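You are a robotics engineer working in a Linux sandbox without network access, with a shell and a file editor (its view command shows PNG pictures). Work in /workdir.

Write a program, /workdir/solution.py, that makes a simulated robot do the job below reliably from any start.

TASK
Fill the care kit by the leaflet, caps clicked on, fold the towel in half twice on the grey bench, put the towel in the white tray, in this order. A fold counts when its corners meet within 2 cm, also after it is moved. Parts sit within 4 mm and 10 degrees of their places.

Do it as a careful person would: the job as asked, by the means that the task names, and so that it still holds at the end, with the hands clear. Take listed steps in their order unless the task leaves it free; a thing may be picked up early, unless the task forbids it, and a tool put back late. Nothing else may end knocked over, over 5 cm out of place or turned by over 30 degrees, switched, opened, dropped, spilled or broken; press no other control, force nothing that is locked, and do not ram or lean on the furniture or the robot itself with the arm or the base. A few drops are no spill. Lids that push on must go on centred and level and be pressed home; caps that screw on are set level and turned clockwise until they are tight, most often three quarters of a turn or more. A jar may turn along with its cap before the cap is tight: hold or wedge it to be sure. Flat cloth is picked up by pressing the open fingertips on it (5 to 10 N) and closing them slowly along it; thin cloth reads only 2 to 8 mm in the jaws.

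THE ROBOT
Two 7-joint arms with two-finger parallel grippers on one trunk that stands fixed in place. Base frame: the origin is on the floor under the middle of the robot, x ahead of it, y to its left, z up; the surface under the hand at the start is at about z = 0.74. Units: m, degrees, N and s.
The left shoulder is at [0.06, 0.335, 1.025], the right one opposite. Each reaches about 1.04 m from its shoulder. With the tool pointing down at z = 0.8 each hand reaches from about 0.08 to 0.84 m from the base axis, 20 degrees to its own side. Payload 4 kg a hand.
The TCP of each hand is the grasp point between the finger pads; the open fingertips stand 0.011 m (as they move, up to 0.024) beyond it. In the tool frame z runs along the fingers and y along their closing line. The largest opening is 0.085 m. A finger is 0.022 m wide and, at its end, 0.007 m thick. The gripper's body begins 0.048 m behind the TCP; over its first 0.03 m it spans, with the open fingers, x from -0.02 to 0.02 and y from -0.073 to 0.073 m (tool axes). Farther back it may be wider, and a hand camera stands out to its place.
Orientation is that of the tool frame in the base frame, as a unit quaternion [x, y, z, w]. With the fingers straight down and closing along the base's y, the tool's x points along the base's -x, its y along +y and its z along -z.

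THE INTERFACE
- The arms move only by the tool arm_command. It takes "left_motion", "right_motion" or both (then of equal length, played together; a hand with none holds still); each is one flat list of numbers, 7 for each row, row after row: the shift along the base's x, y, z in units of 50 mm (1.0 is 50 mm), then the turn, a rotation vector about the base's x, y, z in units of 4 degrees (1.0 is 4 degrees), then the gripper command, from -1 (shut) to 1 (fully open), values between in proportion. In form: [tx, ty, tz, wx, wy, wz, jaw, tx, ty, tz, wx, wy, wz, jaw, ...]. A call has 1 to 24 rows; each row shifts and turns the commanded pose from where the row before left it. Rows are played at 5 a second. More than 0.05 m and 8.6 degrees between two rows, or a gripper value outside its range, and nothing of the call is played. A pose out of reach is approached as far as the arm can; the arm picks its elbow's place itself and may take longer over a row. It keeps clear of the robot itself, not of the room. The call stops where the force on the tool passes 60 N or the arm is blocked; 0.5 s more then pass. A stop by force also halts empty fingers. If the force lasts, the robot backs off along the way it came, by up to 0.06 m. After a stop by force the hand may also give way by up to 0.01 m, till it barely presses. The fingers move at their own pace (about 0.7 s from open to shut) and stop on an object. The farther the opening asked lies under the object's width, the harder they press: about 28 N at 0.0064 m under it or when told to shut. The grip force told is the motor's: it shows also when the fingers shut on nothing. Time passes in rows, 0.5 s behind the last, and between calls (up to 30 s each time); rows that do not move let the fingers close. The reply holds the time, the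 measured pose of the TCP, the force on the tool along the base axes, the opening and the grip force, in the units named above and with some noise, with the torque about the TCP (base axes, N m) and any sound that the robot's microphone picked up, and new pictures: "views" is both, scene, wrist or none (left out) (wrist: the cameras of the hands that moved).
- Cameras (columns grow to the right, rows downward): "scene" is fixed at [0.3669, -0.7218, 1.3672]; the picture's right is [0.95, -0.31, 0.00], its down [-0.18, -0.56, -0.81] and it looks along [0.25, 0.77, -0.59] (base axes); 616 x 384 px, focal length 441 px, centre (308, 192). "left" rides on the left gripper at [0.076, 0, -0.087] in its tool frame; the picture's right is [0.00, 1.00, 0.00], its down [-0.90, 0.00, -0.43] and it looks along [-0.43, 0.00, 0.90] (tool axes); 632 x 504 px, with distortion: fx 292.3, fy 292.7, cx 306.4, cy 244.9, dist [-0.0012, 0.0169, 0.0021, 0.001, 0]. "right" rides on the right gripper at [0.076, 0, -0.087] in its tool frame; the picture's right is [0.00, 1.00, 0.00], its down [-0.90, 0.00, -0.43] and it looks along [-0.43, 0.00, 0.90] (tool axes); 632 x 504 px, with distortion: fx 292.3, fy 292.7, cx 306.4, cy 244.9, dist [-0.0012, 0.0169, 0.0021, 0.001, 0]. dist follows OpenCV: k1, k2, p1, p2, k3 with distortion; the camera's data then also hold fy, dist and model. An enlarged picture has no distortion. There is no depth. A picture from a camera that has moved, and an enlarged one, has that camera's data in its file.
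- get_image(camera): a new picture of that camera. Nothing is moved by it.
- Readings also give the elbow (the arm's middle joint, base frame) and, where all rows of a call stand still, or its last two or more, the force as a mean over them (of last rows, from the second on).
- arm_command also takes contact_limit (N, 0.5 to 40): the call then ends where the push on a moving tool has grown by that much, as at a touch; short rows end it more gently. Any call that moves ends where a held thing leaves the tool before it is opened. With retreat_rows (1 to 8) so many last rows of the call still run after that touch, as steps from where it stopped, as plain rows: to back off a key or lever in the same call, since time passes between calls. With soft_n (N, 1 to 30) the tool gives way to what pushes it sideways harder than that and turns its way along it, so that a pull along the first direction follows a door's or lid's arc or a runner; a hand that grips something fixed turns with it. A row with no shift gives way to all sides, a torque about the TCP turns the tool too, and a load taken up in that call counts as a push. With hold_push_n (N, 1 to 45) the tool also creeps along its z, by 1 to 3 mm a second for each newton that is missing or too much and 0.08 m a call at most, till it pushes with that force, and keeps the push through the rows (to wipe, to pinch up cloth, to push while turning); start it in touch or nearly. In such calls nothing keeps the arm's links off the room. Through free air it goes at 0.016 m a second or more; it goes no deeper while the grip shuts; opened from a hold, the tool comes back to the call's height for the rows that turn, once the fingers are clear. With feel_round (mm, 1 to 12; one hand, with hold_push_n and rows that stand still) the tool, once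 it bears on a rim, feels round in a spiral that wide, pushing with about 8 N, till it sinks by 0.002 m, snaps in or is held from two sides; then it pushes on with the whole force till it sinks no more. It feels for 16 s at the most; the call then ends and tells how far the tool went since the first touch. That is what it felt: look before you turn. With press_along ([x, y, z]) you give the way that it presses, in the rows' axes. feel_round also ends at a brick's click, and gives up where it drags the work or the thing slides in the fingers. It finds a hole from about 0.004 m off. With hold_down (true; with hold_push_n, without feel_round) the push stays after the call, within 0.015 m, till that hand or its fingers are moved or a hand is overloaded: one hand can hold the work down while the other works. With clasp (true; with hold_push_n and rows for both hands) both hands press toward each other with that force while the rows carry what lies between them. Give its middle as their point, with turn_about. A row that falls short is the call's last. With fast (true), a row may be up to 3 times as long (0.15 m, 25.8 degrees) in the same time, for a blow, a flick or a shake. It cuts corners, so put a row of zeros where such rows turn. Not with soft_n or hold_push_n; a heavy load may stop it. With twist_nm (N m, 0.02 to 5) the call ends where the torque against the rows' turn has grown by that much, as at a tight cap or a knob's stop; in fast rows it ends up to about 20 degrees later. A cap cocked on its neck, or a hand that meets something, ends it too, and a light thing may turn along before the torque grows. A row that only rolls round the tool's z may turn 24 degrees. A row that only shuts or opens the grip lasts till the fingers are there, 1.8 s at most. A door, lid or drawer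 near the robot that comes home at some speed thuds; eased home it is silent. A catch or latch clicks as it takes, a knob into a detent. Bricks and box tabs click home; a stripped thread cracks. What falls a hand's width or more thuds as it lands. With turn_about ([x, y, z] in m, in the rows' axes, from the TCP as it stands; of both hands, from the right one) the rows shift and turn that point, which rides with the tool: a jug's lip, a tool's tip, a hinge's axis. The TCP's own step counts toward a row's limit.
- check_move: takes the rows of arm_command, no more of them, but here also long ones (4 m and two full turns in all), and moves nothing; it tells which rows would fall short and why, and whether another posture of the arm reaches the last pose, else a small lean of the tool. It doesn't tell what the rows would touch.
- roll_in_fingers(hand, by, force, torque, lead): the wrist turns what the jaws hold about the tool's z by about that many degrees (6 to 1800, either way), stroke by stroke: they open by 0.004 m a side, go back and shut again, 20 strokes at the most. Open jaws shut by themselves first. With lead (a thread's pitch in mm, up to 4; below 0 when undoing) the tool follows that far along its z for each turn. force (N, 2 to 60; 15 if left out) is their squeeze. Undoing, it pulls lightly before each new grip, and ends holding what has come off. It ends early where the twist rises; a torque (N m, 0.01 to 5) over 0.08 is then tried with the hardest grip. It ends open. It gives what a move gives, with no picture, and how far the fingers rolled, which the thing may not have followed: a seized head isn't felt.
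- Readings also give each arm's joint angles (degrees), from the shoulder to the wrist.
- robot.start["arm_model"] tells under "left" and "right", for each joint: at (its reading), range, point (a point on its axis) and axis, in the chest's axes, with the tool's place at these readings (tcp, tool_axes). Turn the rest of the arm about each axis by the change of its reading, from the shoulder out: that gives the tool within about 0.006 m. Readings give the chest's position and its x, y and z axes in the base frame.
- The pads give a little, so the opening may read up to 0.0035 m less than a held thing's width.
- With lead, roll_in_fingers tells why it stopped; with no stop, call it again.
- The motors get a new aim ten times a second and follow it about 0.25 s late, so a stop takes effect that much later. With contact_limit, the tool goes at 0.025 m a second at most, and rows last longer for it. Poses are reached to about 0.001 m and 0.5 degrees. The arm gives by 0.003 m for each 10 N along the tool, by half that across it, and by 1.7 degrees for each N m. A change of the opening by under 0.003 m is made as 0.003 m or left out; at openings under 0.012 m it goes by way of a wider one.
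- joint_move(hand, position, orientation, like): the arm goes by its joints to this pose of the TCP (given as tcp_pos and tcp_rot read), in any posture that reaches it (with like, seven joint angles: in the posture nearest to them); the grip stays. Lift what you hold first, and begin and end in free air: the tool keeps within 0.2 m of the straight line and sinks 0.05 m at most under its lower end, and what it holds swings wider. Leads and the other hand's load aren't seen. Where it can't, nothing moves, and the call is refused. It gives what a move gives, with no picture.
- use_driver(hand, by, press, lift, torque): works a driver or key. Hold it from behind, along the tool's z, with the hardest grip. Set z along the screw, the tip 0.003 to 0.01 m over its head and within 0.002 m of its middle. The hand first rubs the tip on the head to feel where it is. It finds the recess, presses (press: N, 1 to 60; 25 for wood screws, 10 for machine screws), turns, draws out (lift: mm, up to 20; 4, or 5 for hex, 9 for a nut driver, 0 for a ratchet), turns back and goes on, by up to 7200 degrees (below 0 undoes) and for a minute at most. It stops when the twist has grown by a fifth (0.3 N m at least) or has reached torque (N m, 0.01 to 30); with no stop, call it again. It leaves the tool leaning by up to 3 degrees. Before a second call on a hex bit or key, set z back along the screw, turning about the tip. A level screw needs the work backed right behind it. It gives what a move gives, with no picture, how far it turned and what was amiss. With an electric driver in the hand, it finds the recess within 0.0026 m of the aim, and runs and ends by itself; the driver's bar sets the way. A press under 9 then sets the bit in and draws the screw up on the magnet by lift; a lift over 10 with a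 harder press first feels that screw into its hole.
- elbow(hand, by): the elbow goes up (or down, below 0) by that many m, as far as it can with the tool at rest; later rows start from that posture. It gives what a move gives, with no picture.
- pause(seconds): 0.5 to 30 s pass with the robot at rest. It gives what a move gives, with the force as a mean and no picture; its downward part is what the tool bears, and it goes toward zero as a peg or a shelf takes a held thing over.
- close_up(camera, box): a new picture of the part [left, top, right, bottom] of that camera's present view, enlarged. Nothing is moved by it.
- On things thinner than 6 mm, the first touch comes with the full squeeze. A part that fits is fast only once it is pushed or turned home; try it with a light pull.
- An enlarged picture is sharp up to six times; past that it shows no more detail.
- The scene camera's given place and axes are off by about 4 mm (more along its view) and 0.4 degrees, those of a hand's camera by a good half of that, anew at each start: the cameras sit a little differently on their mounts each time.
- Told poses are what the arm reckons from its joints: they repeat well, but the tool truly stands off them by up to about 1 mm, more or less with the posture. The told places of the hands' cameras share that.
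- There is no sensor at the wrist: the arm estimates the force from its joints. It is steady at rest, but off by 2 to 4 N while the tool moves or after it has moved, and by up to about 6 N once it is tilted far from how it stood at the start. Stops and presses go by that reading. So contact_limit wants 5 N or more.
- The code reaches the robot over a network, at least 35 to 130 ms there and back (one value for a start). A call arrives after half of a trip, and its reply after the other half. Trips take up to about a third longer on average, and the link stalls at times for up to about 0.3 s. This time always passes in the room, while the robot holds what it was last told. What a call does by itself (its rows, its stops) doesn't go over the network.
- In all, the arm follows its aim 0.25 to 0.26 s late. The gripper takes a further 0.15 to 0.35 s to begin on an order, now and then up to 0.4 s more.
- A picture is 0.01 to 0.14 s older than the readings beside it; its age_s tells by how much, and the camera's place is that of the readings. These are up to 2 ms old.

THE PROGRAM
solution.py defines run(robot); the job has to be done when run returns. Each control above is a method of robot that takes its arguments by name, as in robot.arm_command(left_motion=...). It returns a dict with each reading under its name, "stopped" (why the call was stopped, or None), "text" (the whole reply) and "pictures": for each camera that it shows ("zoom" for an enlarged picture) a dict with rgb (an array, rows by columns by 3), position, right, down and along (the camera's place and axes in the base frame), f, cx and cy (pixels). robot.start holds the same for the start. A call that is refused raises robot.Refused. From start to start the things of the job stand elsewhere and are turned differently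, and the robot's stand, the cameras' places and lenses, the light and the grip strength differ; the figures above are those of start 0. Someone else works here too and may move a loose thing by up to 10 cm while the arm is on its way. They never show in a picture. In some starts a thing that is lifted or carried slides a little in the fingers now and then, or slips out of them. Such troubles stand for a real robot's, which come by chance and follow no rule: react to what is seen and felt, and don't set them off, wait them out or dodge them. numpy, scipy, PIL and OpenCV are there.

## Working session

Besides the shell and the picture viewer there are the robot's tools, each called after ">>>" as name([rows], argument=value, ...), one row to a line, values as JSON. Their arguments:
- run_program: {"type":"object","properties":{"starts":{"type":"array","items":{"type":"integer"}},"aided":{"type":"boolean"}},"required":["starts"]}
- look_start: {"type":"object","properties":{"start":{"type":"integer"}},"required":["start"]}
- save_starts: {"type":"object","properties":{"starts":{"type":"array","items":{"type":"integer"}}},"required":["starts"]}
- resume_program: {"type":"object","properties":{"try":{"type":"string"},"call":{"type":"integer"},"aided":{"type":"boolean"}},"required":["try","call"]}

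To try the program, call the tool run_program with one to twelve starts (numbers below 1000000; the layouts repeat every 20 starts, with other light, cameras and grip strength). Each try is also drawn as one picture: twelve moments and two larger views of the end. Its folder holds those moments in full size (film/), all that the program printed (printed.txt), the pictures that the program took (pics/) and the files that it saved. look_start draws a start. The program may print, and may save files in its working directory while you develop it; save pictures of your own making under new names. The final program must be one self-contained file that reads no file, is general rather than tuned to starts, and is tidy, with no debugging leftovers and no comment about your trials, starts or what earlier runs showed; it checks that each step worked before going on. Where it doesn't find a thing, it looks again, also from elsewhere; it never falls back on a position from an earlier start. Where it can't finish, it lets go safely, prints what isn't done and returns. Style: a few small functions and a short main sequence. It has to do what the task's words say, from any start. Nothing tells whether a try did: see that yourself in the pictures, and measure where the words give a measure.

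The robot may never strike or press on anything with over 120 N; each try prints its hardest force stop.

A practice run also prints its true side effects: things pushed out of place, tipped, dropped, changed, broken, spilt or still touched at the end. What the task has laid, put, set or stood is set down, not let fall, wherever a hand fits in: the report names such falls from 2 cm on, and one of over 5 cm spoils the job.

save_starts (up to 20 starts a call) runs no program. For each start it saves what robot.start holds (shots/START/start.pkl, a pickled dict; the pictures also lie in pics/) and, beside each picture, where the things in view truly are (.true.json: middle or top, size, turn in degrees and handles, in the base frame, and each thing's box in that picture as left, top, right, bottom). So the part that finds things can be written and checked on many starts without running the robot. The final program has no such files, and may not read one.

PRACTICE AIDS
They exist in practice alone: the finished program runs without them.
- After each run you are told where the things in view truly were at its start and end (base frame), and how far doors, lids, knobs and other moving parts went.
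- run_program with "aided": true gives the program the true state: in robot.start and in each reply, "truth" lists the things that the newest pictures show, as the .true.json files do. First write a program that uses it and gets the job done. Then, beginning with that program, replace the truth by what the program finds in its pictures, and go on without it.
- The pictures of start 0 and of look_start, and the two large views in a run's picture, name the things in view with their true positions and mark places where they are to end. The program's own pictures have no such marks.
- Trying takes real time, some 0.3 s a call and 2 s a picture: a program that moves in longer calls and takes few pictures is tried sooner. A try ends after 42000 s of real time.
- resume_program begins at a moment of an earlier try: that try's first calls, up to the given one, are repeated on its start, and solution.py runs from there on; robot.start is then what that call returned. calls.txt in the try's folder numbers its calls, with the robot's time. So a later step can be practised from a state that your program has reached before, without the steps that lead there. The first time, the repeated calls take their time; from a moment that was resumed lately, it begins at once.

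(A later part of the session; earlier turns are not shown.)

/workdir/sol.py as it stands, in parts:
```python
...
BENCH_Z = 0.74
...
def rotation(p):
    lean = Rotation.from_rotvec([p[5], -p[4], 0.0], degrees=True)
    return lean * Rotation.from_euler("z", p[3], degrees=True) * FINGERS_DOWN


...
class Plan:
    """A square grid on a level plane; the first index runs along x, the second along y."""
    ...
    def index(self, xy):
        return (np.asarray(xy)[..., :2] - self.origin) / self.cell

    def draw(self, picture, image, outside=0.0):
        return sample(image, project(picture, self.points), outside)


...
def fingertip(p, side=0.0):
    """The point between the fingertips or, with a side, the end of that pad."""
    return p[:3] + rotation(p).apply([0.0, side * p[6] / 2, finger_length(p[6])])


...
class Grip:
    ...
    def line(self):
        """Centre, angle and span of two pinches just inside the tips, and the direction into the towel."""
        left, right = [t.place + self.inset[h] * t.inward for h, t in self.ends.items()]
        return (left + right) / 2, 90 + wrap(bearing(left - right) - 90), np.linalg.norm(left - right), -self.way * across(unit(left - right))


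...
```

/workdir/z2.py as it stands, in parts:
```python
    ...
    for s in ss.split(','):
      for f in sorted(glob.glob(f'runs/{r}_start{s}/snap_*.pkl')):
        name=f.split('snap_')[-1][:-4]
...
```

```bash
cd /workdir; for s in 267 276; do echo == $s; cut -c1-200 runs/061_start$s/log.txt | tail -45; done; for s in 263 275; do echo == $s; grep -n -E "Beginning|SPOILT|^look|felt|MOVED|!!" runs/061_start$s/log.txt | cut -c1-150; done
```

```text
== 267
survey [0.6283, -0.4248, 75.38] [ 2.3  1.  -2.9 -1.5 -1.3 -2.8] 0.94
  found orange lid [0.466, 0.163, 0.05]
  found blower [0.001, 0.006, 0.003]
  found dropper [0.244, 0.039, 0.016]
  found swab tube [0.031, 0.018, 0.011]
  found brush [0.095, 0.006, 0.002]
  found grease pot [0.183, 0.007, 0.0]
  found purple cap [0.454, 0.176, 0.015]
  found green cap [0.395, 0.077, 0.069]
  found blue cap [0.439, 0.046, 0.032]
blower
survey [0.6282, -0.4248, 75.1638] [ 1.1  0.9 -3.  -2.6  1.   2.7] 0.95
  found orange lid [0.465, 0.071, 0.115]
  found blower [0.003, 0.01, 0.001]
  found dropper [0.2, 0.059, 0.033]
  found swab tube [0.027, 0.022, 0.024]
  found brush [0.074, 0.001, 0.002]
  found grease pot [0.169, 0.014, 0.003]
  found purple cap [0.444, 0.018, 0.029]
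  found green cap [0.441, 0.213, 0.017]
  found blue cap [0.441, 0.028, 0.071]
blower
survey [0.44, -0.3755, 255.3143] [ 1.2  0.7 -2.8 -2.9  2.4 -0.8] 0.45
survey [0.628, -0.4249, 75.402] [ 1.4  0.9 -3.2 -2.2  1.2 -1.5] 0.95
  found orange lid [0.476, 0.14, 0.085]
  found blower [0.003, 0.006, 0.007]
  found dropper [0.252, 0.052, 0.01]
  found swab tube [0.034, 0.019, 0.045]
  found brush [0.101, 0.007, 0.001]
  found grease pot [0.193, 0.005, 0.008]
  found purple cap [0.454, 0.12, 0.019]
  found green cap [0.416, 0.021, 0.106]
  found blue cap [0.445, 0.05, 0.06]
blower
survey [0.6282, -0.4247, 75.4101] [ 0.7  0.8 -3.3 -2.1  2.6 -1.1] 0.95
  found orange lid [0.482, 0.054, 0.052]
  found blower [0.003, 0.011, 0.002]
  found dropper [0.222, 0.056, 0.007]
  found swab tube [0.02, 0.022, 0.022]
  found brush [0.082, 0.001, 0.002]
  found grease pot [0.172, 0.015, 0.001]
  found purple cap [0.45, 0.019, 0.033]
  found green cap [0.476, 0.113, 0.013]
  found blue cap [0.442, 0.028, 0.092]
Not done: fill the kit, fold the towel twice, put the towel in the tray (the blower is not in its place).
== 276
  aim [[0.0, 1.3, -0.3], [0.0, 0.0, 0.0]]
  true tilt 0
  above -0.0004
  tray [ 0.3  0.3 -0.1] 0.8
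  see swab tube 0.6 0.79
brush
  grip [0.0055, 85.2571, 0.0]
  see brush 0.61 0.49
  see brush 0.55 0.39
  route [0.028, 0.028]
!! stopped in row 9 (right hand): the held thing left the tool; the commanded pose is now the measured one {'right': [0.574, -0.347, 0.817, 85.257, 0.0, 0.0, 0.013]}
  MOVED purple lens brush [0.521, -0.308, 0.772] [0.53, -0.271, 0.754] -130.0 106.0 90 t 114.4 tcp [0.5312, -0.3191, 0.8176]
  MOVED purple lens brush [0.53, -0.271, 0.754] [0.528, -0.261, 0.754] 106.0 106.0 90 t 115.8 tcp [0.5313, -0.3192, 0.8778]
survey [0.5385, -0.288, 211.8726] [ 0.5 -2.6  1.   2.5 -0.6  0. ] 0.96
  found orange lid [0.471, 0.02, 0.095]
  found brush [0.006, 0.003, 0.003]
  found grease pot [0.192, 0.001, 0.001]
  found purple cap [0.461, 0.039, 0.111]
  found green cap [0.513, 0.194, 0.007]
  found blue cap [0.437, 0.26, 0.02]
brush
survey [0.5387, -0.288, 211.8201] [ 0.6 -3.6  0.7 -0.6 -0.8  0.2] 0.95
  found orange lid [0.464, 0.078, 0.016]
  found brush [0.012, 0.003, 0.005]
  found grease pot [0.109, 0.003, 0.004]
  found purple cap [0.488, 0.071, 0.059]
  found green cap [0.524, 0.096, 0.03]
  found blue cap [0.424, 0.156, 0.037]
brush
survey [0.5385, -0.2879, 211.8146] [ 1.2 -3.1  0.8  1.3 -3.1 -0.6] 0.94
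  found orange lid [0.466, 0.035, 0.103]
  found brush [0.007, 0.004, 0.001]
  found grease pot [0.173, 0.003, 0.012]
  found purple cap [0.459, 0.047, 0.095]
  found green cap [0.497, 0.158, 0.006]
  found blue cap [0.448, 0.146, 0.043]
brush
survey [0.5386, -0.2879, 211.8151] [ 1.2 -2.7  0.8  2.8 -2.5 -0.2] 0.96
  found orange lid [0.465, 0.096, 0.149]
  found brush [0.005, 0.003, 0.003]
  found grease pot [0.185, 0.004, 0.004]
  found purple cap [0.468, 0.042, 0.11]
  found green cap [0.524, 0.206, 0.006]
  found blue cap [0.419, 0.089, 0.035]
Not done: fill the kit, fold the towel twice, put the towel in the tray (the brush is not in its place).
== 263
70:  MOVED white tray [0.532, -0.418, 0.751] [0.529, -0.426, 0.751] -14.0 -14.0 0 t 137.4 tcp [0.543, -0.3617, 0.791]
71:  MOVED lens mist bottle [0.499, -0.282, 0.783] [0.498, -0.289, 0.783] -14.0 -15.0 0 t 137.4 tcp [0.543, -0.3617, 0.791]
72:  MOVED black dust blower [0.562, -0.298, 0.792] [0.561, -0.306, 0.792] -14.0 -14.0 0 t 137.4 tcp [0.543, -0.3617, 0.791]
73:  MOVED anti-fog dropper [0.624, -0.312, 0.776] [0.623, -0.321, 0.776] -13.0 -14.0 0 t 137.4 tcp [0.543, -0.3617, 0.791]
74:  MOVED seal grease pot [0.519, -0.474, 0.761] [0.515, -0.482, 0.761] -14.0 -14.0 0 t 137.4 tcp [0.543, -0.3617, 0.791]
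75:  MOVED yellow swab tube [0.61, -0.365, 0.777] [0.608, -0.373, 0.777] -13.0 -14.0 0 t 137.4 tcp [0.543, -0.3617, 0.791]
76:  MOVED blue mist cap [0.441, -0.513, 0.756] [0.437, -0.519, 0.756] -14.0 -14.0 0 t 137.4 tcp [0.543, -0.3617, 0.791]
77:  MOVED green dropper cap [0.571, -0.545, 0.754] [0.567, -0.553, 0.754] -14.0 -14.0 0 t 137.4 tcp [0.543, -0.3617, 0.791]
78:  MOVED orange grease lid [0.487, -0.524, 0.749] [0.483, -0.531, 0.749] -14.0 -14.0 0 t 137.4 tcp [0.543, -0.3617, 0.791]
79:  MOVED purple brush cap [0.533, -0.535, 0.757] [0.528, -0.543, 0.757] -14.0 -14.0 0 t 137.4 tcp [0.543, -0.3617, 0.791]
81:  MOVED white tray [0.529, -0.426, 0.751] [0.523, -0.427, 0.751] -14.0 -15.0 0 t 154.2 tcp [0.5377, -0.3621, 0.7908]
82:  MOVED lens mist bottle [0.498, -0.289, 0.783] [0.493, -0.29, 0.783] -15.0 -15.0 0 t 154.2 tcp [0.5377, -0.3621, 0.7908]
83:  MOVED black dust blower [0.561, -0.306, 0.792] [0.555, -0.307, 0.792] -14.0 -15.0 0 t 154.2 tcp [0.5377, -0.3621, 0.7908]
84:  MOVED anti-fog dropper [0.623, -0.321, 0.776] [0.617, -0.323, 0.776] -14.0 -14.0 0 t 154.2 tcp [0.5377, -0.3621, 0.7908]
85:  MOVED seal grease pot [0.515, -0.482, 0.761] [0.509, -0.483, 0.761] -14.0 -14.0 0 t 154.2 tcp [0.5377, -0.3621, 0.7908]
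86:  MOVED yellow swab tube [0.608, -0.373, 0.777] [0.602, -0.375, 0.777] -14.0 -14.0 0 t 154.2 tcp [0.5377, -0.3621, 0.7908]
87:  MOVED blue mist cap [0.437, -0.519, 0.756] [0.431, -0.521, 0.756] -14.0 -14.0 0 t 154.2 tcp [0.5377, -0.3621, 0.7908]
88:  MOVED green dropper cap [0.567, -0.553, 0.754] [0.562, -0.554, 0.754] -14.0 -14.0 0 t 154.2 tcp [0.5377, -0.3621, 0.7908]
89:  MOVED orange grease lid [0.483, -0.531, 0.749] [0.477, -0.532, 0.749] -14.0 -14.0 0 t 154.2 tcp [0.5377, -0.3621, 0.7908]
90:  MOVED purple brush cap [0.528, -0.543, 0.757] [0.522, -0.544, 0.757] -14.0 -14.0 0 t 154.2 tcp [0.5377, -0.3621, 0.7908]
91:  felt
112:!! stopped in row 3 (right hand): it sank and bears again, or is held from two sides; the commanded pose is now the measured one {'right': [0.538,
113:  felt
139:!! stopped in row 3 (right hand): it sank and bears again, or is held from two sides; the commanded pose is now the measured one {'right': [0.54, 
140:  felt
188:look area 0.0228 t349.7 real597 stop=None |l [0.552, 0.058, 1.093] F[-0.3, 0.8, 1.8] w85.2 |r [0.479, -0.322, 1.019] F[-1.3, 1.1, -0.4] w85.2
202:look area 0.0730 t389.2 real779 stop=None |l [0.531, 0.059, 1.092] F[-0.1, 0.1, 1.4] w83.6 |r [0.479, -0.263, 1.019] F[-1.7, 1.7, -0.2] w84.0
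241:look area 0.0745 t483.6 real1102 stop=None |l [0.53, 0.059, 1.092] F[0.0, 0.1, 3.1] w85.2 |r [0.48, -0.261, 1.019] F[-0.7, -0.8, 0.0] w85.2
286:Beginning anew: the left hand did not get the towel's edge
287:look area 0.0604 t605.3 real1541 stop=None |l [0.47, 0.118, 1.096] F[0.6, -0.8, 3.1] w85.2 |r [0.48, -0.26, 1.019] F[-0.9, 1.3, 0.3] w85.2
302:look area 0.0752 t638.5 real1620 stop=None |l [0.53, 0.057, 1.093] F[1.2, -0.6, 2.3] w85.2 |r [0.48, -0.261, 1.02] F[-1.9, 0.7, -0.2] w85.2
339:look area 0.0855 t718.7 real1868 stop=None |l [0.531, 0.059, 1.092] F[-1.9, 1.0, 0.1] w85.2 |r [0.48, -0.263, 1.02] F[-1.6, 2.2, 0.5] w85.2
== 275
82:!! stopped in row 3 (right hand): it sank and bears again, or is held from two sides; the commanded pose is now the measured one {'right': [0.582, 
83:  felt
146:look area 0.0219 t282.3 real460 stop=None |l [0.418, 0.12, 1.09] F[2.5, -3.7, 2.8] w85.2 |r [0.48, -0.26, 1.02] F[1.3, 0.1, -1.3] w85.2
160:look area 0.0688 t321.1 real631 stop=None |l [0.482, 0.058, 1.092] F[2.0, -0.4, 2.5] w84.0 |r [0.481, -0.261, 1.02] F[-0.7, 0.3, -0.5] w85.2
186:Beginning anew: the right hand did not get the corner
187:look area 0.0488 t364.7 real775 stop=None |l [0.482, 0.058, 1.093] F[2.4, -2.8, 3.3] w85.2 |r [0.481, -0.261, 1.021] F[0.3, 0.7, -0.1] w85.2
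201:look area 0.0779 t400.2 real884 stop=None |l [0.482, 0.058, 1.093] F[1.5, -2.5, 2.8] w85.2 |r [0.481, -0.261, 1.021] F[-0.1, 0.2, 0.5] w83.3
240:look area 0.0850 t495.0 real1166 stop=None |l [0.481, 0.058, 1.092] F[1.4, -0.7, 2.6] w85.2 |r [0.48, -0.26, 1.02] F[0.1, 0.3, 0.8] w85.2
264:Beginning anew: the right hand did not get the corner
265:look area 0.0653 t529.2 real1258 stop=None |l [0.482, 0.059, 1.092] F[0.7, -2.9, 3.2] w82.8 |r [0.48, -0.26, 1.02] F[0.5, 0.0, 1.5] w82.8
280:look area 0.0839 t565.8 real1364 stop=None |l [0.482, 0.059, 1.092] F[1.7, -1.1, 3.3] w85.2 |r [0.481, -0.261, 1.02] F[0.5, 0.3, 1.3] w83.3
319:look area 0.0833 t658.2 real1622 stop=None |l [0.481, 0.058, 1.093] F[1.6, -2.8, 2.7] w85.2 |r [0.48, -0.26, 1.02] F[-0.2, 0.0, 0.3] w85.2
```

```bash
cd /workdir; cut -c1-220 runs/061_start267/log.txt | head -40; grep -h -E "left the tool" runs/0{4,5,6}*/log.txt /dev/null | wc -l; grep -l -E "left the tool" runs/0{4,5,6}*/log.txt; ls runs | wc -l
```

```text
survey [0.6284, -0.4247, 75.3271] [ 0.3  0.2 -3.3 -4.   3.5  1. ] 0.96
  found orange lid [0.476, 0.152, 0.011]
  found mist bottle [0.351, 0.052, 0.011]
  found blower [0.482, 0.013, 0.013]
  found dropper [0.23, 0.058, 0.022]
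  found swab tube [0.356, 0.022, 0.018]
  found brush [0.164, 0.001, 0.002]
  found grease pot [0.173, 0.003, 0.019]
  found purple cap [0.456, 0.03, 0.014]
  found green cap [0.475, 0.038, 0.017]
  found blue cap [0.448, 0.031, 0.096]
mist bottle
  grip [0.0115, 224.9691, 0.0]
  see mist bottle 0.56 1.0
  see mist bottle 0.55 0.97
  route [0.028, 0.028]
  see mist bottle 0.53 0.93
  tray [0.3 0.  0.2] 0.81
  aim [[-0.0, -0.1, -0.5], [0.0, 0.0, 0.0]]
  true tilt 1
  above -0.0001
  tray [-0.3  0.1 -0.2] 0.85
  see mist bottle 0.65 0.93
blower
  grip [0.0119, 213.6528, 0.0]
  see blower 0.63 0.9
  see blower 0.61 1.0
  route [0.028, 0.028]
  MOVED yellow swab tube [0.626, -0.417, 0.775] [0.634, -0.408, 0.777] 75.0 77.0 21 t 62.4 tcp [0.5625, -0.4358, 0.8245]
!! stopped in row 6 (right hand): the held thing left the tool; the commanded pose is now the measured one {'right': [0.508, -0.393, 0.825, 213.653, 0.0, -0.0, 0.035]}
  MOVED black dust blower [0.594, -0.413, 0.786] [0.621, -0.393, 0.766] 73.0 179.0 84 t 63.4 tcp [0.5622, -0.4357, 0.8247]
  MOVED yellow swab tube [0.634, -0.408, 0.777] [0.67, -0.385, 0.757] 77.0 149.0 90 t 63.4 tcp [0.5622, -0.4357, 0.8247]
survey [0.4407, -0.3752, 255.3519] [ 0.2  1.5 -2.6 -0.5  2.5  0.6] 0.43
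survey [0.6283, -0.4248, 75.38] [ 2.3  1.  -2.9 -1.5 -1.3 -2.8] 0.94
  found orange lid [0.466, 0.163, 0.05]
  found blower [0.001, 0.006, 0.003]
  found dropper [0.244, 0.039, 0.016]
  found swab tube [0.031, 0.018, 0.011]
  found brush [0.095, 0.006, 0.002]
  found grease pot [0.183, 0.007, 0.0]
45
runs/040_start1/log.txt
runs/040_start10/log.txt
runs/040_start2/log.txt
runs/040_start5/log.txt
runs/040_start6/log.txt
runs/041_start1/log.txt
runs/041_start19/log.txt
runs/041_start5/log.txt
runs/041_start6/log.txt
runs/042_start1/log.txt
runs/042_start6/log.txt
runs/044_start5/log.txt
runs/045_start45/log.txt
runs/047_start66/log.txt
runs/047_start73/log.txt
runs/047_start79/log.txt
runs/047_start87/log.txt
runs/048_start101/log.txt
runs/048_start108/log.txt
runs/048_start111/log.txt
runs/048_start115/log.txt
runs/048_start119/log.txt
runs/049_start127/log.txt
runs/049_start128/log.txt
runs/050_start143/log.txt
runs/050_start146/log.txt
runs/050_start147/log.txt
runs/052_start172/log.txt
runs/053_start189/log.txt
runs/059_start223/log.txt
runs/059_start236/log.txt
runs/060_start244/log.txt
runs/061_start267/log.txt
runs/061_start276/log.txt
285
```

```bash
cd /workdir; cat t36.py; cat > t39.py <<'E'
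"""corners in the towel's frame at the stages of stowing: in the right tool while held, absolute moves laid->off"""
import sys,glob,re,ast,json,numpy as np
from scipy.spatial.transform import Rotation as R
def stages(d):
    L=open(d+'/log.txt').read().split('\n'); out=[]
    for i,l in enumerate(L[:-1]):
        m=re.match(r'(\w+)[^t]*? +t([\d.]+) real',l) or re.match(r'(\w+) .*?t([\d.]+) real',l)
        if m and '[[' in L[i+1]: out.append((m[1],float(m[2]),np.array(ast.literal_eval(re.search(r'\[\[.*\]\]',L[i+1])[0]),float),l))
        if l.startswith('way'): out.append(('way',float(l.split()[1]),None,l))
    return out
if __name__=='__main__':
 for run in sys.argv[1:]:
  for d in sorted(glob.glob(f'runs/{run}_start*')):
    S=stages(d); T={s[0]:s for s in S}
    if 'END' not in T: continue
    J=[json.loads(l) for l in open(d+'/joints.jsonl')]
    a=np.radians(T['way'][1]); M=np.array([[np.cos(a),np.sin(a),0],[-np.sin(a),np.cos(a),0],[0,0,1]])
    f=lambda c:str(np.round(c).astype(int).tolist()).replace(' ','')
    order=np.argsort(T['END'][2][:,2]); k=3 if order[0]==3 else order[0]
    def tool(tag):
        j=[x for x in J if 'right' in x and x['t']<=T[tag][1]+0.06][-1]['right']; r=R.from_quat(j['q'])
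        return r.inv().apply(T[tag][2]+[0,0,740]-np.array(j['p'])*1000)-[0,0,24.2]
    print(d[-3:],T['way'][3],'F2',f(T['FOLD2'][2]-T['FOLD2'][2][3]))
    for tag in('both','overtray','laid'): print('    ',tag.ljust(8),'in tool',f(tool(tag)))
    print('     laid',f((T['laid'][2]-T['laid'][2][3]*[1,1,0])@M.T),'moves',f((T['END'][2]-T['laid'][2])@M.T),'END',f((T['END'][2]-T['END'][2][3])@M.T))
E
python3 t39.py 061
```

```text
"""corners relative to the bottom one (3), in the folded towel's frame (x ahead along the side edge, y inward), at FOLD2 and END"""
import sys,glob,re,ast,numpy as np
from sol import *
A=[]
for run in sys.argv[1:]:
  for d in sorted(glob.glob(f'runs/{run}_start*')):
    s=int(d.split('start')[-1]); L=open(d+'/log.txt').read().split('\n'); o={}; ang=0
    for i,l in enumerate(L):
        if l.startswith('way'): ang=float(l.split()[1])-6*(run>='060')
        if l.startswith(('FOLD2','END')):
            c=np.array(ast.literal_eval(re.search(r'\[\[.*\]\]',L[i+1])[0])); a=ang if l[0]=='E' else 0
            o[l[0]]=np.c_[to_frame(np.r_[c[3,:2],a],c),c[:,2]-c[3,2]][:3].round().astype(int)
    if 'F' in o: print(s,*[f"{k} {str(v.tolist()).replace(' ','')}" for k,v in o.items()])
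    if len(o)==2: A.append([o['F'],o['E']])
A=np.array(A); print('median F',np.median(A[:,0],0).tolist(),'E',np.median(A[:,1],0).tolist())
260 way -105 0 F2 [[-6,2,3],[-3,-4,7],[-4,4,6],[0,0,0]]
     both     in tool [[-31,1,-20],[-26,-4,-23],[-30,-3,-14],[-21,2,-20]]
     overtray in tool [[-32,1,-20],[-24,-5,-23],[-27,-4,-14],[-22,2,-19]]
     laid     in tool [[-32,1,-20],[-25,-5,-23],[-29,-4,-15],[-22,2,-19]]
     laid [[-10,0,30],[-4,2,36],[-7,7,30],[0,0,28]] moves [[-1,-9,-21],[-2,-10,-22],[0,-4,-19],[1,-9,-23]] END [[-13,1,4],[-7,1,9],[-8,12,6],[0,0,0]]
261 way -89 0 F2 [[-1,-1,4],[7,14,9],[-3,2,14],[0,0,0]]
     both     in tool [[-21,0,-21],[-13,-2,-4],[-23,-9,-16],[-23,1,-19]]
     overtray in tool [[-21,0,-21],[-13,-1,-5],[-23,-6,-16],[-24,1,-18]]
     laid     in tool [[-23,1,-22],[-15,-2,-5],[-22,-10,-16],[-24,2,-17]]
     laid [[3,-2,46],[4,13,35],[4,9,50],[0,0,43]] moves [[-13,-10,-37],[-9,-2,-22],[-19,-7,-34],[-9,-12,-38]] END [[-1,0,4],[4,23,8],[-6,14,11],[0,0,0]]
263 way -15 0 F2 [[-17,0,-1],[-15,1,11],[-18,-6,0],[0,0,0]]
     both     in tool [[-20,1,-11],[-18,-10,-6],[-23,0,-15],[-4,1,-10]]
     overtray in tool [[-19,1,-11],[-19,-10,-6],[-23,0,-16],[-4,0,-11]]
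     laid     in tool [[-18,1,-10],[-20,-10,-8],[-22,0,-16],[-2,1,-10]]
     laid [[-16,1,23],[-17,10,30],[-20,-2,27],[0,0,23]] moves [[-1,-7,-18],[-2,-5,-13],[-1,-4,-21],[-1,-5,-16]] END [[-16,0,-2],[-18,11,10],[-20,-1,-1],[0,0,0]]
266 way -14 0 F2 [[0,7,3],[4,-2,8],[-3,-1,9],[0,0,0]]
     both     in tool [[-24,0,-11],[-21,-1,-20],[-25,-9,-18],[-23,1,-21]]
     overtray in tool [[-24,1,-11],[-20,0,-20],[-27,-2,-18],[-21,1,-21]]
     laid     in tool [[-25,1,-12],[-21,0,-20],[-28,-2,-18],[-21,1,-21]]
     laid [[-4,7,24],[0,1,30],[-7,4,30],[0,0,30]] moves [[1,-9,-17],[0,-6,-17],[2,-7,-17],[2,-12,-25]] END [[-5,10,2],[-2,7,8],[-8,9,8],[0,0,0]]
270 way 17 8 F2 [[-1,1,6],[-3,0,8],[-4,0,10],[0,0,0]]
     both     in tool [[-24,1,-18],[-27,1,-17],[-27,-7,-15],[-22,2,-18]]
     overtray in tool [[-24,1,-18],[-29,0,-16],[-29,-1,-15],[-21,2,-18]]
     laid     in tool [[-24,1,-19],[-29,0,-15],[-30,-1,-15],[-21,1,-18]]
     laid [[-3,0,28],[-8,4,26],[-9,4,27],[0,0,27]] moves [[-3,-6,-18],[-2,-3,-15],[-2,0,-15],[-3,-9,-22]] END [[-4,2,5],[-8,10,6],[-9,12,7],[0,0,0]]
271 way 165 0 F2 [[-1,5,2],[1,-2,5],[-4,0,4],[0,0,0]]
     both     in tool [[-28,-1,-16],[-26,-2,-21],[-28,-10,-17],[-22,-1,-23]]
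     overtray in tool [[-28,-1,-12],[-26,-2,-19],[-33,-4,-14],[-17,0,-20]]
     laid     in tool [[-28,0,-12],[-27,-1,-18],[-33,-3,-14],[-17,1,-19]]
     laid [[-11,6,24],[-10,3,28],[-16,7,27],[0,0,28]] moves [[1,-9,-16],[-1,-4,-18],[0,-5,-17],[1,-14,-23]] END [[-10,12,3],[-12,12,5],[-17,16,5],[0,0,0]]
275 way 185 0 F2 [[-3,3,4],[16,0,9],[-2,-8,6],[0,0,0]]
     both     in tool [[-26,1,-11],[-10,-1,-9],[-29,-7,-17],[-21,2,-14]]
     overtray in tool [[-26,0,-10],[-14,-1,-8],[-33,-3,-17],[-17,1,-15]]
     laid     in tool [[-27,1,-11],[-16,-1,-8],[-34,-2,-17],[-17,1,-14]]
     laid [[-10,3,25],[2,6,24],[-17,0,31],[0,0,26]] moves [[-2,-5,-10],[-1,-3,-10],[-1,-3,-10],[1,-15,-21]] END [[-13,13,10],[0,18,9],[-19,13,16],[0,0,0]]
277 way -59 0 F2 [[-7,6,2],[-1,-7,7],[-5,-5,8],[0,0,0]]
     both     in tool [[-25,1,-12],[-21,0,-19],[-26,-3,-16],[-19,2,-16]]
     overtray in tool [[-26,1,-13],[-22,0,-19],[-26,-2,-17],[-19,1,-15]]
     laid     in tool [[-25,1,-13],[-22,0,-20],[-27,-2,-17],[-19,1,-15]]
     laid [[-7,3,25],[-4,-2,30],[-8,2,30],[0,0,26]] moves [[0,-4,-16],[3,-9,-17],[1,-10,-16],[-2,-2,-21]] END [[-4,0,4],[2,-9,8],[-5,-6,9],[0,0,0]]
278 way -9 0 F2 [[-14,7,3],[-11,9,8],[-13,12,8],[0,0,0]]
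     both     in tool [[-24,0,-22],[-23,-4,-19],[-24,-4,-15],[-9,1,-26]]
     overtray in tool [[-25,0,-21],[-23,-5,-18],[-26,-6,-14],[-9,1,-27]]
     laid     in tool [[-24,0,-22],[-24,-6,-18],[-26,-6,-14],[-7,0,-27]]
     laid [[-17,4,31],[-16,12,33],[-18,14,30],[0,0,34]] moves [[1,-11,-24],[1,-10,-19],[1,-7,-18],[-1,-12,-29]] END [[-15,6,2],[-14,14,9],[-16,20,7],[0,0,0]]
279 way -21 0 F2 [[-4,2,3],[0,-2,6],[-2,0,8],[0,0,0]]
     both     in tool [[-27,1,-18],[-23,-2,-20],[-25,-3,-18],[-22,2,-20]]
     overtray in tool [[-26,0,-18],[-22,-2,-20],[-24,-4,-19],[-21,2,-21]]
     laid     in tool [[-28,-1,-18],[-24,-2,-21],[-24,-5,-20],[-20,2,-21]]
     laid [[-8,4,29],[-4,3,32],[-4,6,34],[0,0,29]] moves [[1,-12,-22],[0,-9,-23],[-2,-9,-23],[1,-11,-24]] END [[-8,3,2],[-5,5,4],[-7,8,6],[0,0,0]]
```

```bash
cd /workdir; cat > t40.py <<'E'
"""creased left grips: plan view after the pull with the true corner, finger place, and the grip in the tool"""
import sys,glob,re,ast,pickle,numpy as np,cv2,sol
from sol import *
from t39 import stages
tiles=[]
for run in sys.argv[1:]:
  for d in sorted(glob.glob(f'runs/{run}_start*')):
    L=open(d+'/log.txt').read(); m=re.search(r'bench (\[.*?\])',L)
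    if not m: continue
    left=ast.literal_eval(m[1])[1]
    fs=sorted(glob.glob(d+'/snap_*.pkl'))
    for a,b in zip(fs,fs[1:]):
        if 'find' in a and 'gripped' in b:
            A,B=pickle.load(open(a,'rb')),pickle.load(open(b,'rb')); p=B['pose']['left']; ft=fingertip(p)
            dist=np.linalg.norm(B['corners']-ft,axis=1)
            if (dist<0.09).sum()!=1 or ft[1]>left-0.002: continue
            k=dist.argmin(); g=rotation(p).inv().apply(B['corners'][k]-ft)*1000
            plan=Plan([ft[0],left-0.01],0.06,0.0004,BENCH_Z+0.003); im=plan.draw(A['wide']['left'],A['wide']['left']['rgb'])[::-1,::-1,::-1].copy()
            px=lambda xy:tuple(int(v) for v in (plan.size-1-plan.index(xy))[::-1])
            cv2.circle(im,px(A['corners'][k]),3,(255,0,0),-1); cv2.circle(im,px(B['corners'][k]),3,(0,255,0),-1)
            cv2.line(im,px(ft[:2]+[-0.011,0]),px(ft[:2]+[0.011,0]),(0,0,0),1)
            cv2.putText(im,f"{d[-3:]} c{k} {g.round().astype(int).tolist()} z{(A['corners'][k][2]-.74)*1000:.0f}",(3,14),0,0.5,(255,255,255),1); tiles.append(im)
while len(tiles)%5: tiles.append(tiles[0]*0)
cv2.imwrite('viz/a.png',np.vstack([np.hstack(tiles[i:i+5]) for i in range(0,len(tiles),5)]))
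E
python3 t40.py 061
```

```text
(no output)
```

View /workdir/viz/a.png

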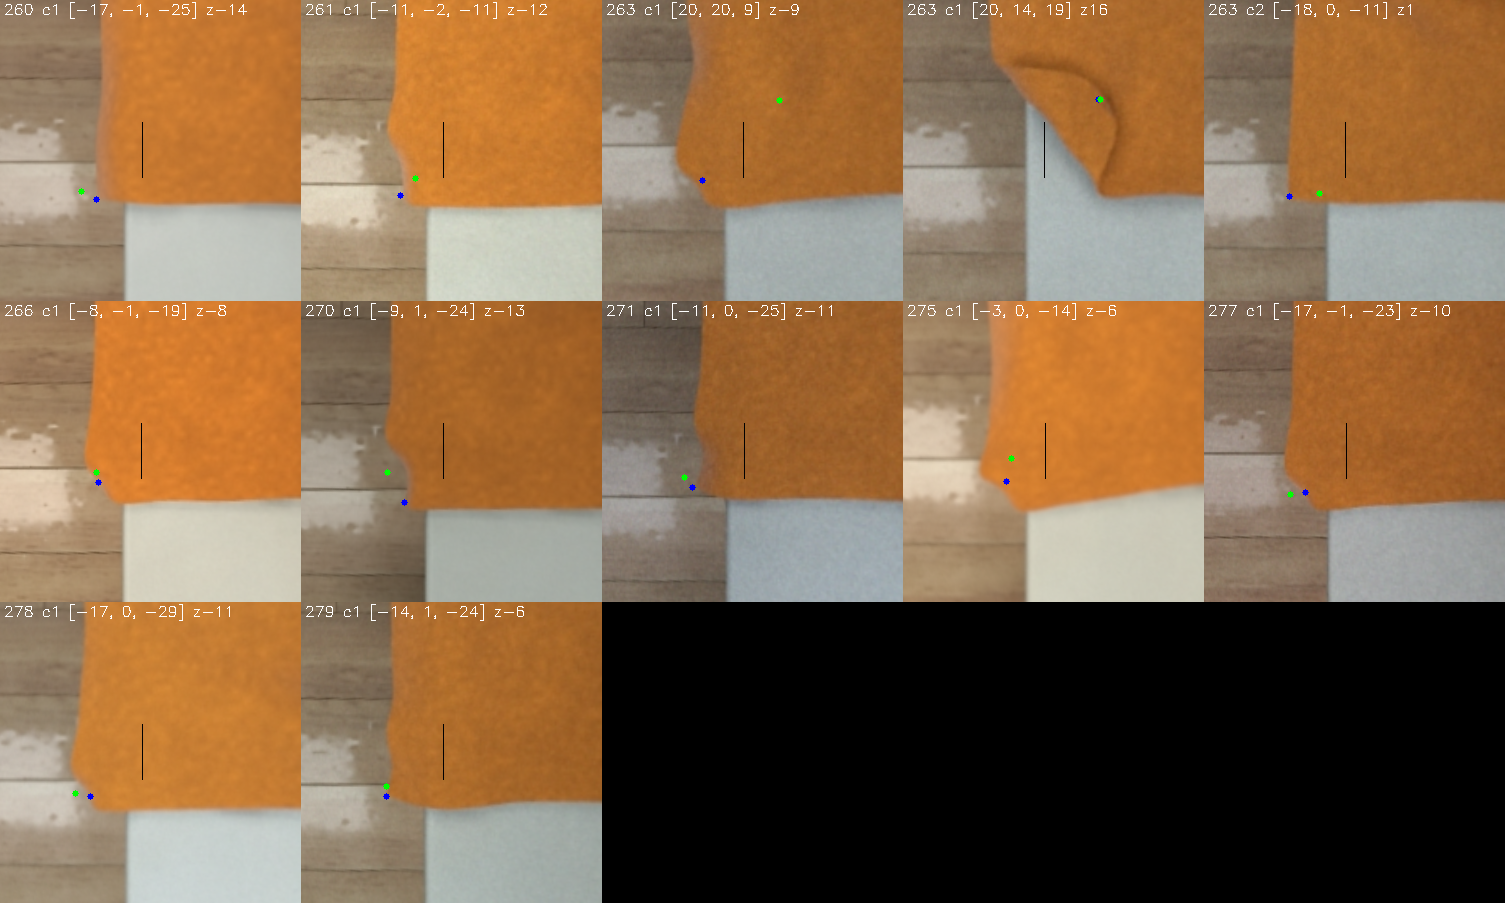

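```bash
cd /workdir; for s in 277 278 279 266; do echo == $s; awk '/^drawn/{n=NR} {a[NR]=$0} /^FOLD1/{for(i=n;i<=NR+1;i++)print a[i]}' runs/061_start$s/log.txt | sed -e 's/real[0-9]* stop=None//' -e 's/F\[[^]]*\]//g' | cut -c1-170; done
```

```text
== 277
drawn      t446.8  |l [0.639, 0.383, 0.809]  w2.0 |r [0.639, 0.096, 0.808]  w1.5
      [[636, 112, 86], [637, 371, 84], [396, 385, 2], [398, 90, 1]] 0.86 0.826
arc        t449.8  |l [0.527, 0.39, 0.848]  w2.0 |r [0.539, 0.103, 0.847]  w1.5
      [[525, 117, 121], [517, 379, 120], [405, 383, 2], [423, 90, 1]] 0.6 0.861
   near err [([2, 1], 'z', 2, 'gap', 2), ([5, -1], 'z', 1, 'gap', 0)] 296
arc        t452.2  |l [0.459, 0.385, 0.822]  w1.5 |r [0.491, 0.103, 0.822]  w1.5
      [[469, 110, 87], [444, 378, 87], [401, 384, 2], [426, 91, 1]] 0.55 0.827
   near err [([2, 1], 'z', 2, 'gap', 3), ([4, -1], 'z', 1, 'gap', 0)] 295
landed     t454.9  |l [0.426, 0.383, 0.769]  w1.5 |r [0.464, 0.103, 0.768]  w1.5
      [[440, 102, 25], [409, 379, 28], [399, 383, 2], [435, 89, 1]] 0.52 0.768
off        t459.4  |l [0.422, 0.412, 0.858]  w17.6 |r [0.468, 0.075, 0.858]  w17.6
      [[428, 97, 2], [404, 383, 3], [399, 383, 1], [435, 89, 1]] 0.52 0.757
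FOLD1      t462.9  |l [0.394, 0.24, 1.092]  w85.1 |r [0.48, -0.551, 1.02]  w85.1

== 278
drawn      t443.6  |l [0.59, 0.432, 0.809]  w1.6 |r [0.59, 0.147, 0.808]  w1.6
      [[589, 166, 91], [589, 428, 85], [349, 435, 4], [353, 141, 1]] 0.84 0.831
arc        t446.6  |l [0.478, 0.438, 0.848]  w1.6 |r [0.49, 0.153, 0.847]  w1.6
      [[480, 171, 128], [470, 434, 122], [357, 432, 4], [376, 140, 1]] 0.59 0.868
   near err [([0, 0], 'z', 4, 'gap', 1), ([5, -1], 'z', 1, 'gap', 1)] 295
arc        t449.2  |l [0.41, 0.434, 0.821]  w1.6 |r [0.445, 0.153, 0.821]  w1.6
      [[422, 163, 94], [397, 432, 90], [355, 433, 4], [378, 141, 1]] 0.52 0.834
   near err [([-1, 0], 'z', 4, 'gap', 2), ([5, -1], 'z', 1, 'gap', 1)] 294
landed     t451.8  |l [0.378, 0.43, 0.768]  w1.6 |r [0.418, 0.152, 0.767]  w1.6
      [[389, 154, 31], [363, 432, 33], [354, 431, 4], [391, 138, 1]] 0.51 0.773
off        t456.1  |l [0.374, 0.459, 0.858]  w17.6 |r [0.422, 0.124, 0.858]  w18.4
      [[381, 147, 7], [355, 435, 1], [353, 431, 2], [391, 138, 1]] 0.52 0.758
FOLD1      t460.5  |l [0.345, 0.291, 1.094]  w85.2 |r [0.481, -0.55, 1.02]  w85.2

== 279
drawn      t461.7  |l [0.592, 0.333, 0.809]  w1.7 |r [0.591, 0.048, 0.808]  w1.7
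      [[594, 65, 88], [590, 326, 81], [348, 332, 3], [354, 38, 1]] 0.85 0.828
arc        t465.4  |l [0.479, 0.338, 0.847]  w1.7 |r [0.49, 0.054, 0.847]  w1.7
      [[481, 70, 125], [471, 331, 118], [357, 331, 3], [377, 38, 1]] 0.6 0.865
   near err [([2, 1], 'z', 3, 'gap', 1), ([2, -2], 'z', 1, 'gap', -1)] 296
arc        t467.9  |l [0.413, 0.331, 0.822]  w1.7 |r [0.443, 0.051, 0.821]  w1.7
      [[420, 58, 90], [400, 327, 88], [357, 331, 3], [378, 38, 1]] 0.52 0.83
   near err [([1, 1], 'z', 3, 'gap', 2), ([1, -1], 'z', 1, 'gap', 0)] 296
landed     t470.5  |l [0.383, 0.327, 0.769]  w1.7 |r [0.413, 0.048, 0.767]  w1.7
      [[390, 52, 32], [368, 326, 30], [357, 331, 3], [378, 38, 1]] 0.52 0.772
off        t474.8  |l [0.38, 0.356, 0.858]  w17.5 |r [0.416, 0.021, 0.857]  w17.5
      [[377, 45, 7], [360, 330, 7], [356, 331, 3], [378, 38, 1]] 0.52 0.758
untwist right [-29.6, 77.7, -108.1, 112.8, -116.4, -56.9, 101.1]
   now [-33.6, 24.3, -8.9, 80.6, 3.7, 75.4, 49.7] 484.0
FOLD1      t486.4  |l [0.346, 0.19, 1.092]  w85.1 |r [0.48, -0.55, 1.021]  w85.1

== 266
drawn      t480.4  |l [0.64, 0.435, 0.809]  w2.1 |r [0.641, 0.143, 0.809]  w1.5
      [[644, 161, 88], [638, 425, 72], [390, 418, 2], [401, 125, 1]] 0.87 0.828
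arc        t483.5  |l [0.527, 0.443, 0.848]  w2.1 |r [0.54, 0.154, 0.848]  w1.5
      [[528, 170, 125], [523, 433, 109], [399, 417, 2], [429, 126, 1]] 0.61 0.865
   near err [([1, -1], 'z', 2, 'gap', 2), ([3, -1], 'z', 1, 'gap', 1)] 293
arc        t486.1  |l [0.45, 0.426, 0.822]  w2.1 |r [0.495, 0.141, 0.822]  w1.5
      [[469, 147, 89], [444, 418, 80], [399, 417, 2], [429, 126, 1]] 0.53 0.829
   near err [([1, 0], 'z', 2, 'gap', 3), ([2, -1], 'z', 1, 'gap', 0)] 294
landed     t488.8  |l [0.422, 0.422, 0.769]  w2.1 |r [0.465, 0.138, 0.769]  w1.5
      [[439, 135, 25], [415, 416, 24], [399, 417, 3], [429, 126, 1]] 0.53 0.766
off        t497.6  |l [0.417, 0.45, 0.858]  w17.7 |r [0.469, 0.11, 0.858]  w17.7
      [[431, 132, 5], [407, 419, 3], [399, 417, 2], [429, 125, 1]] 0.53 0.756
FOLD1      t501.9  |l [0.395, 0.288, 1.093]  w84.9 |r [0.481, -0.549, 1.02]  w85.2
```

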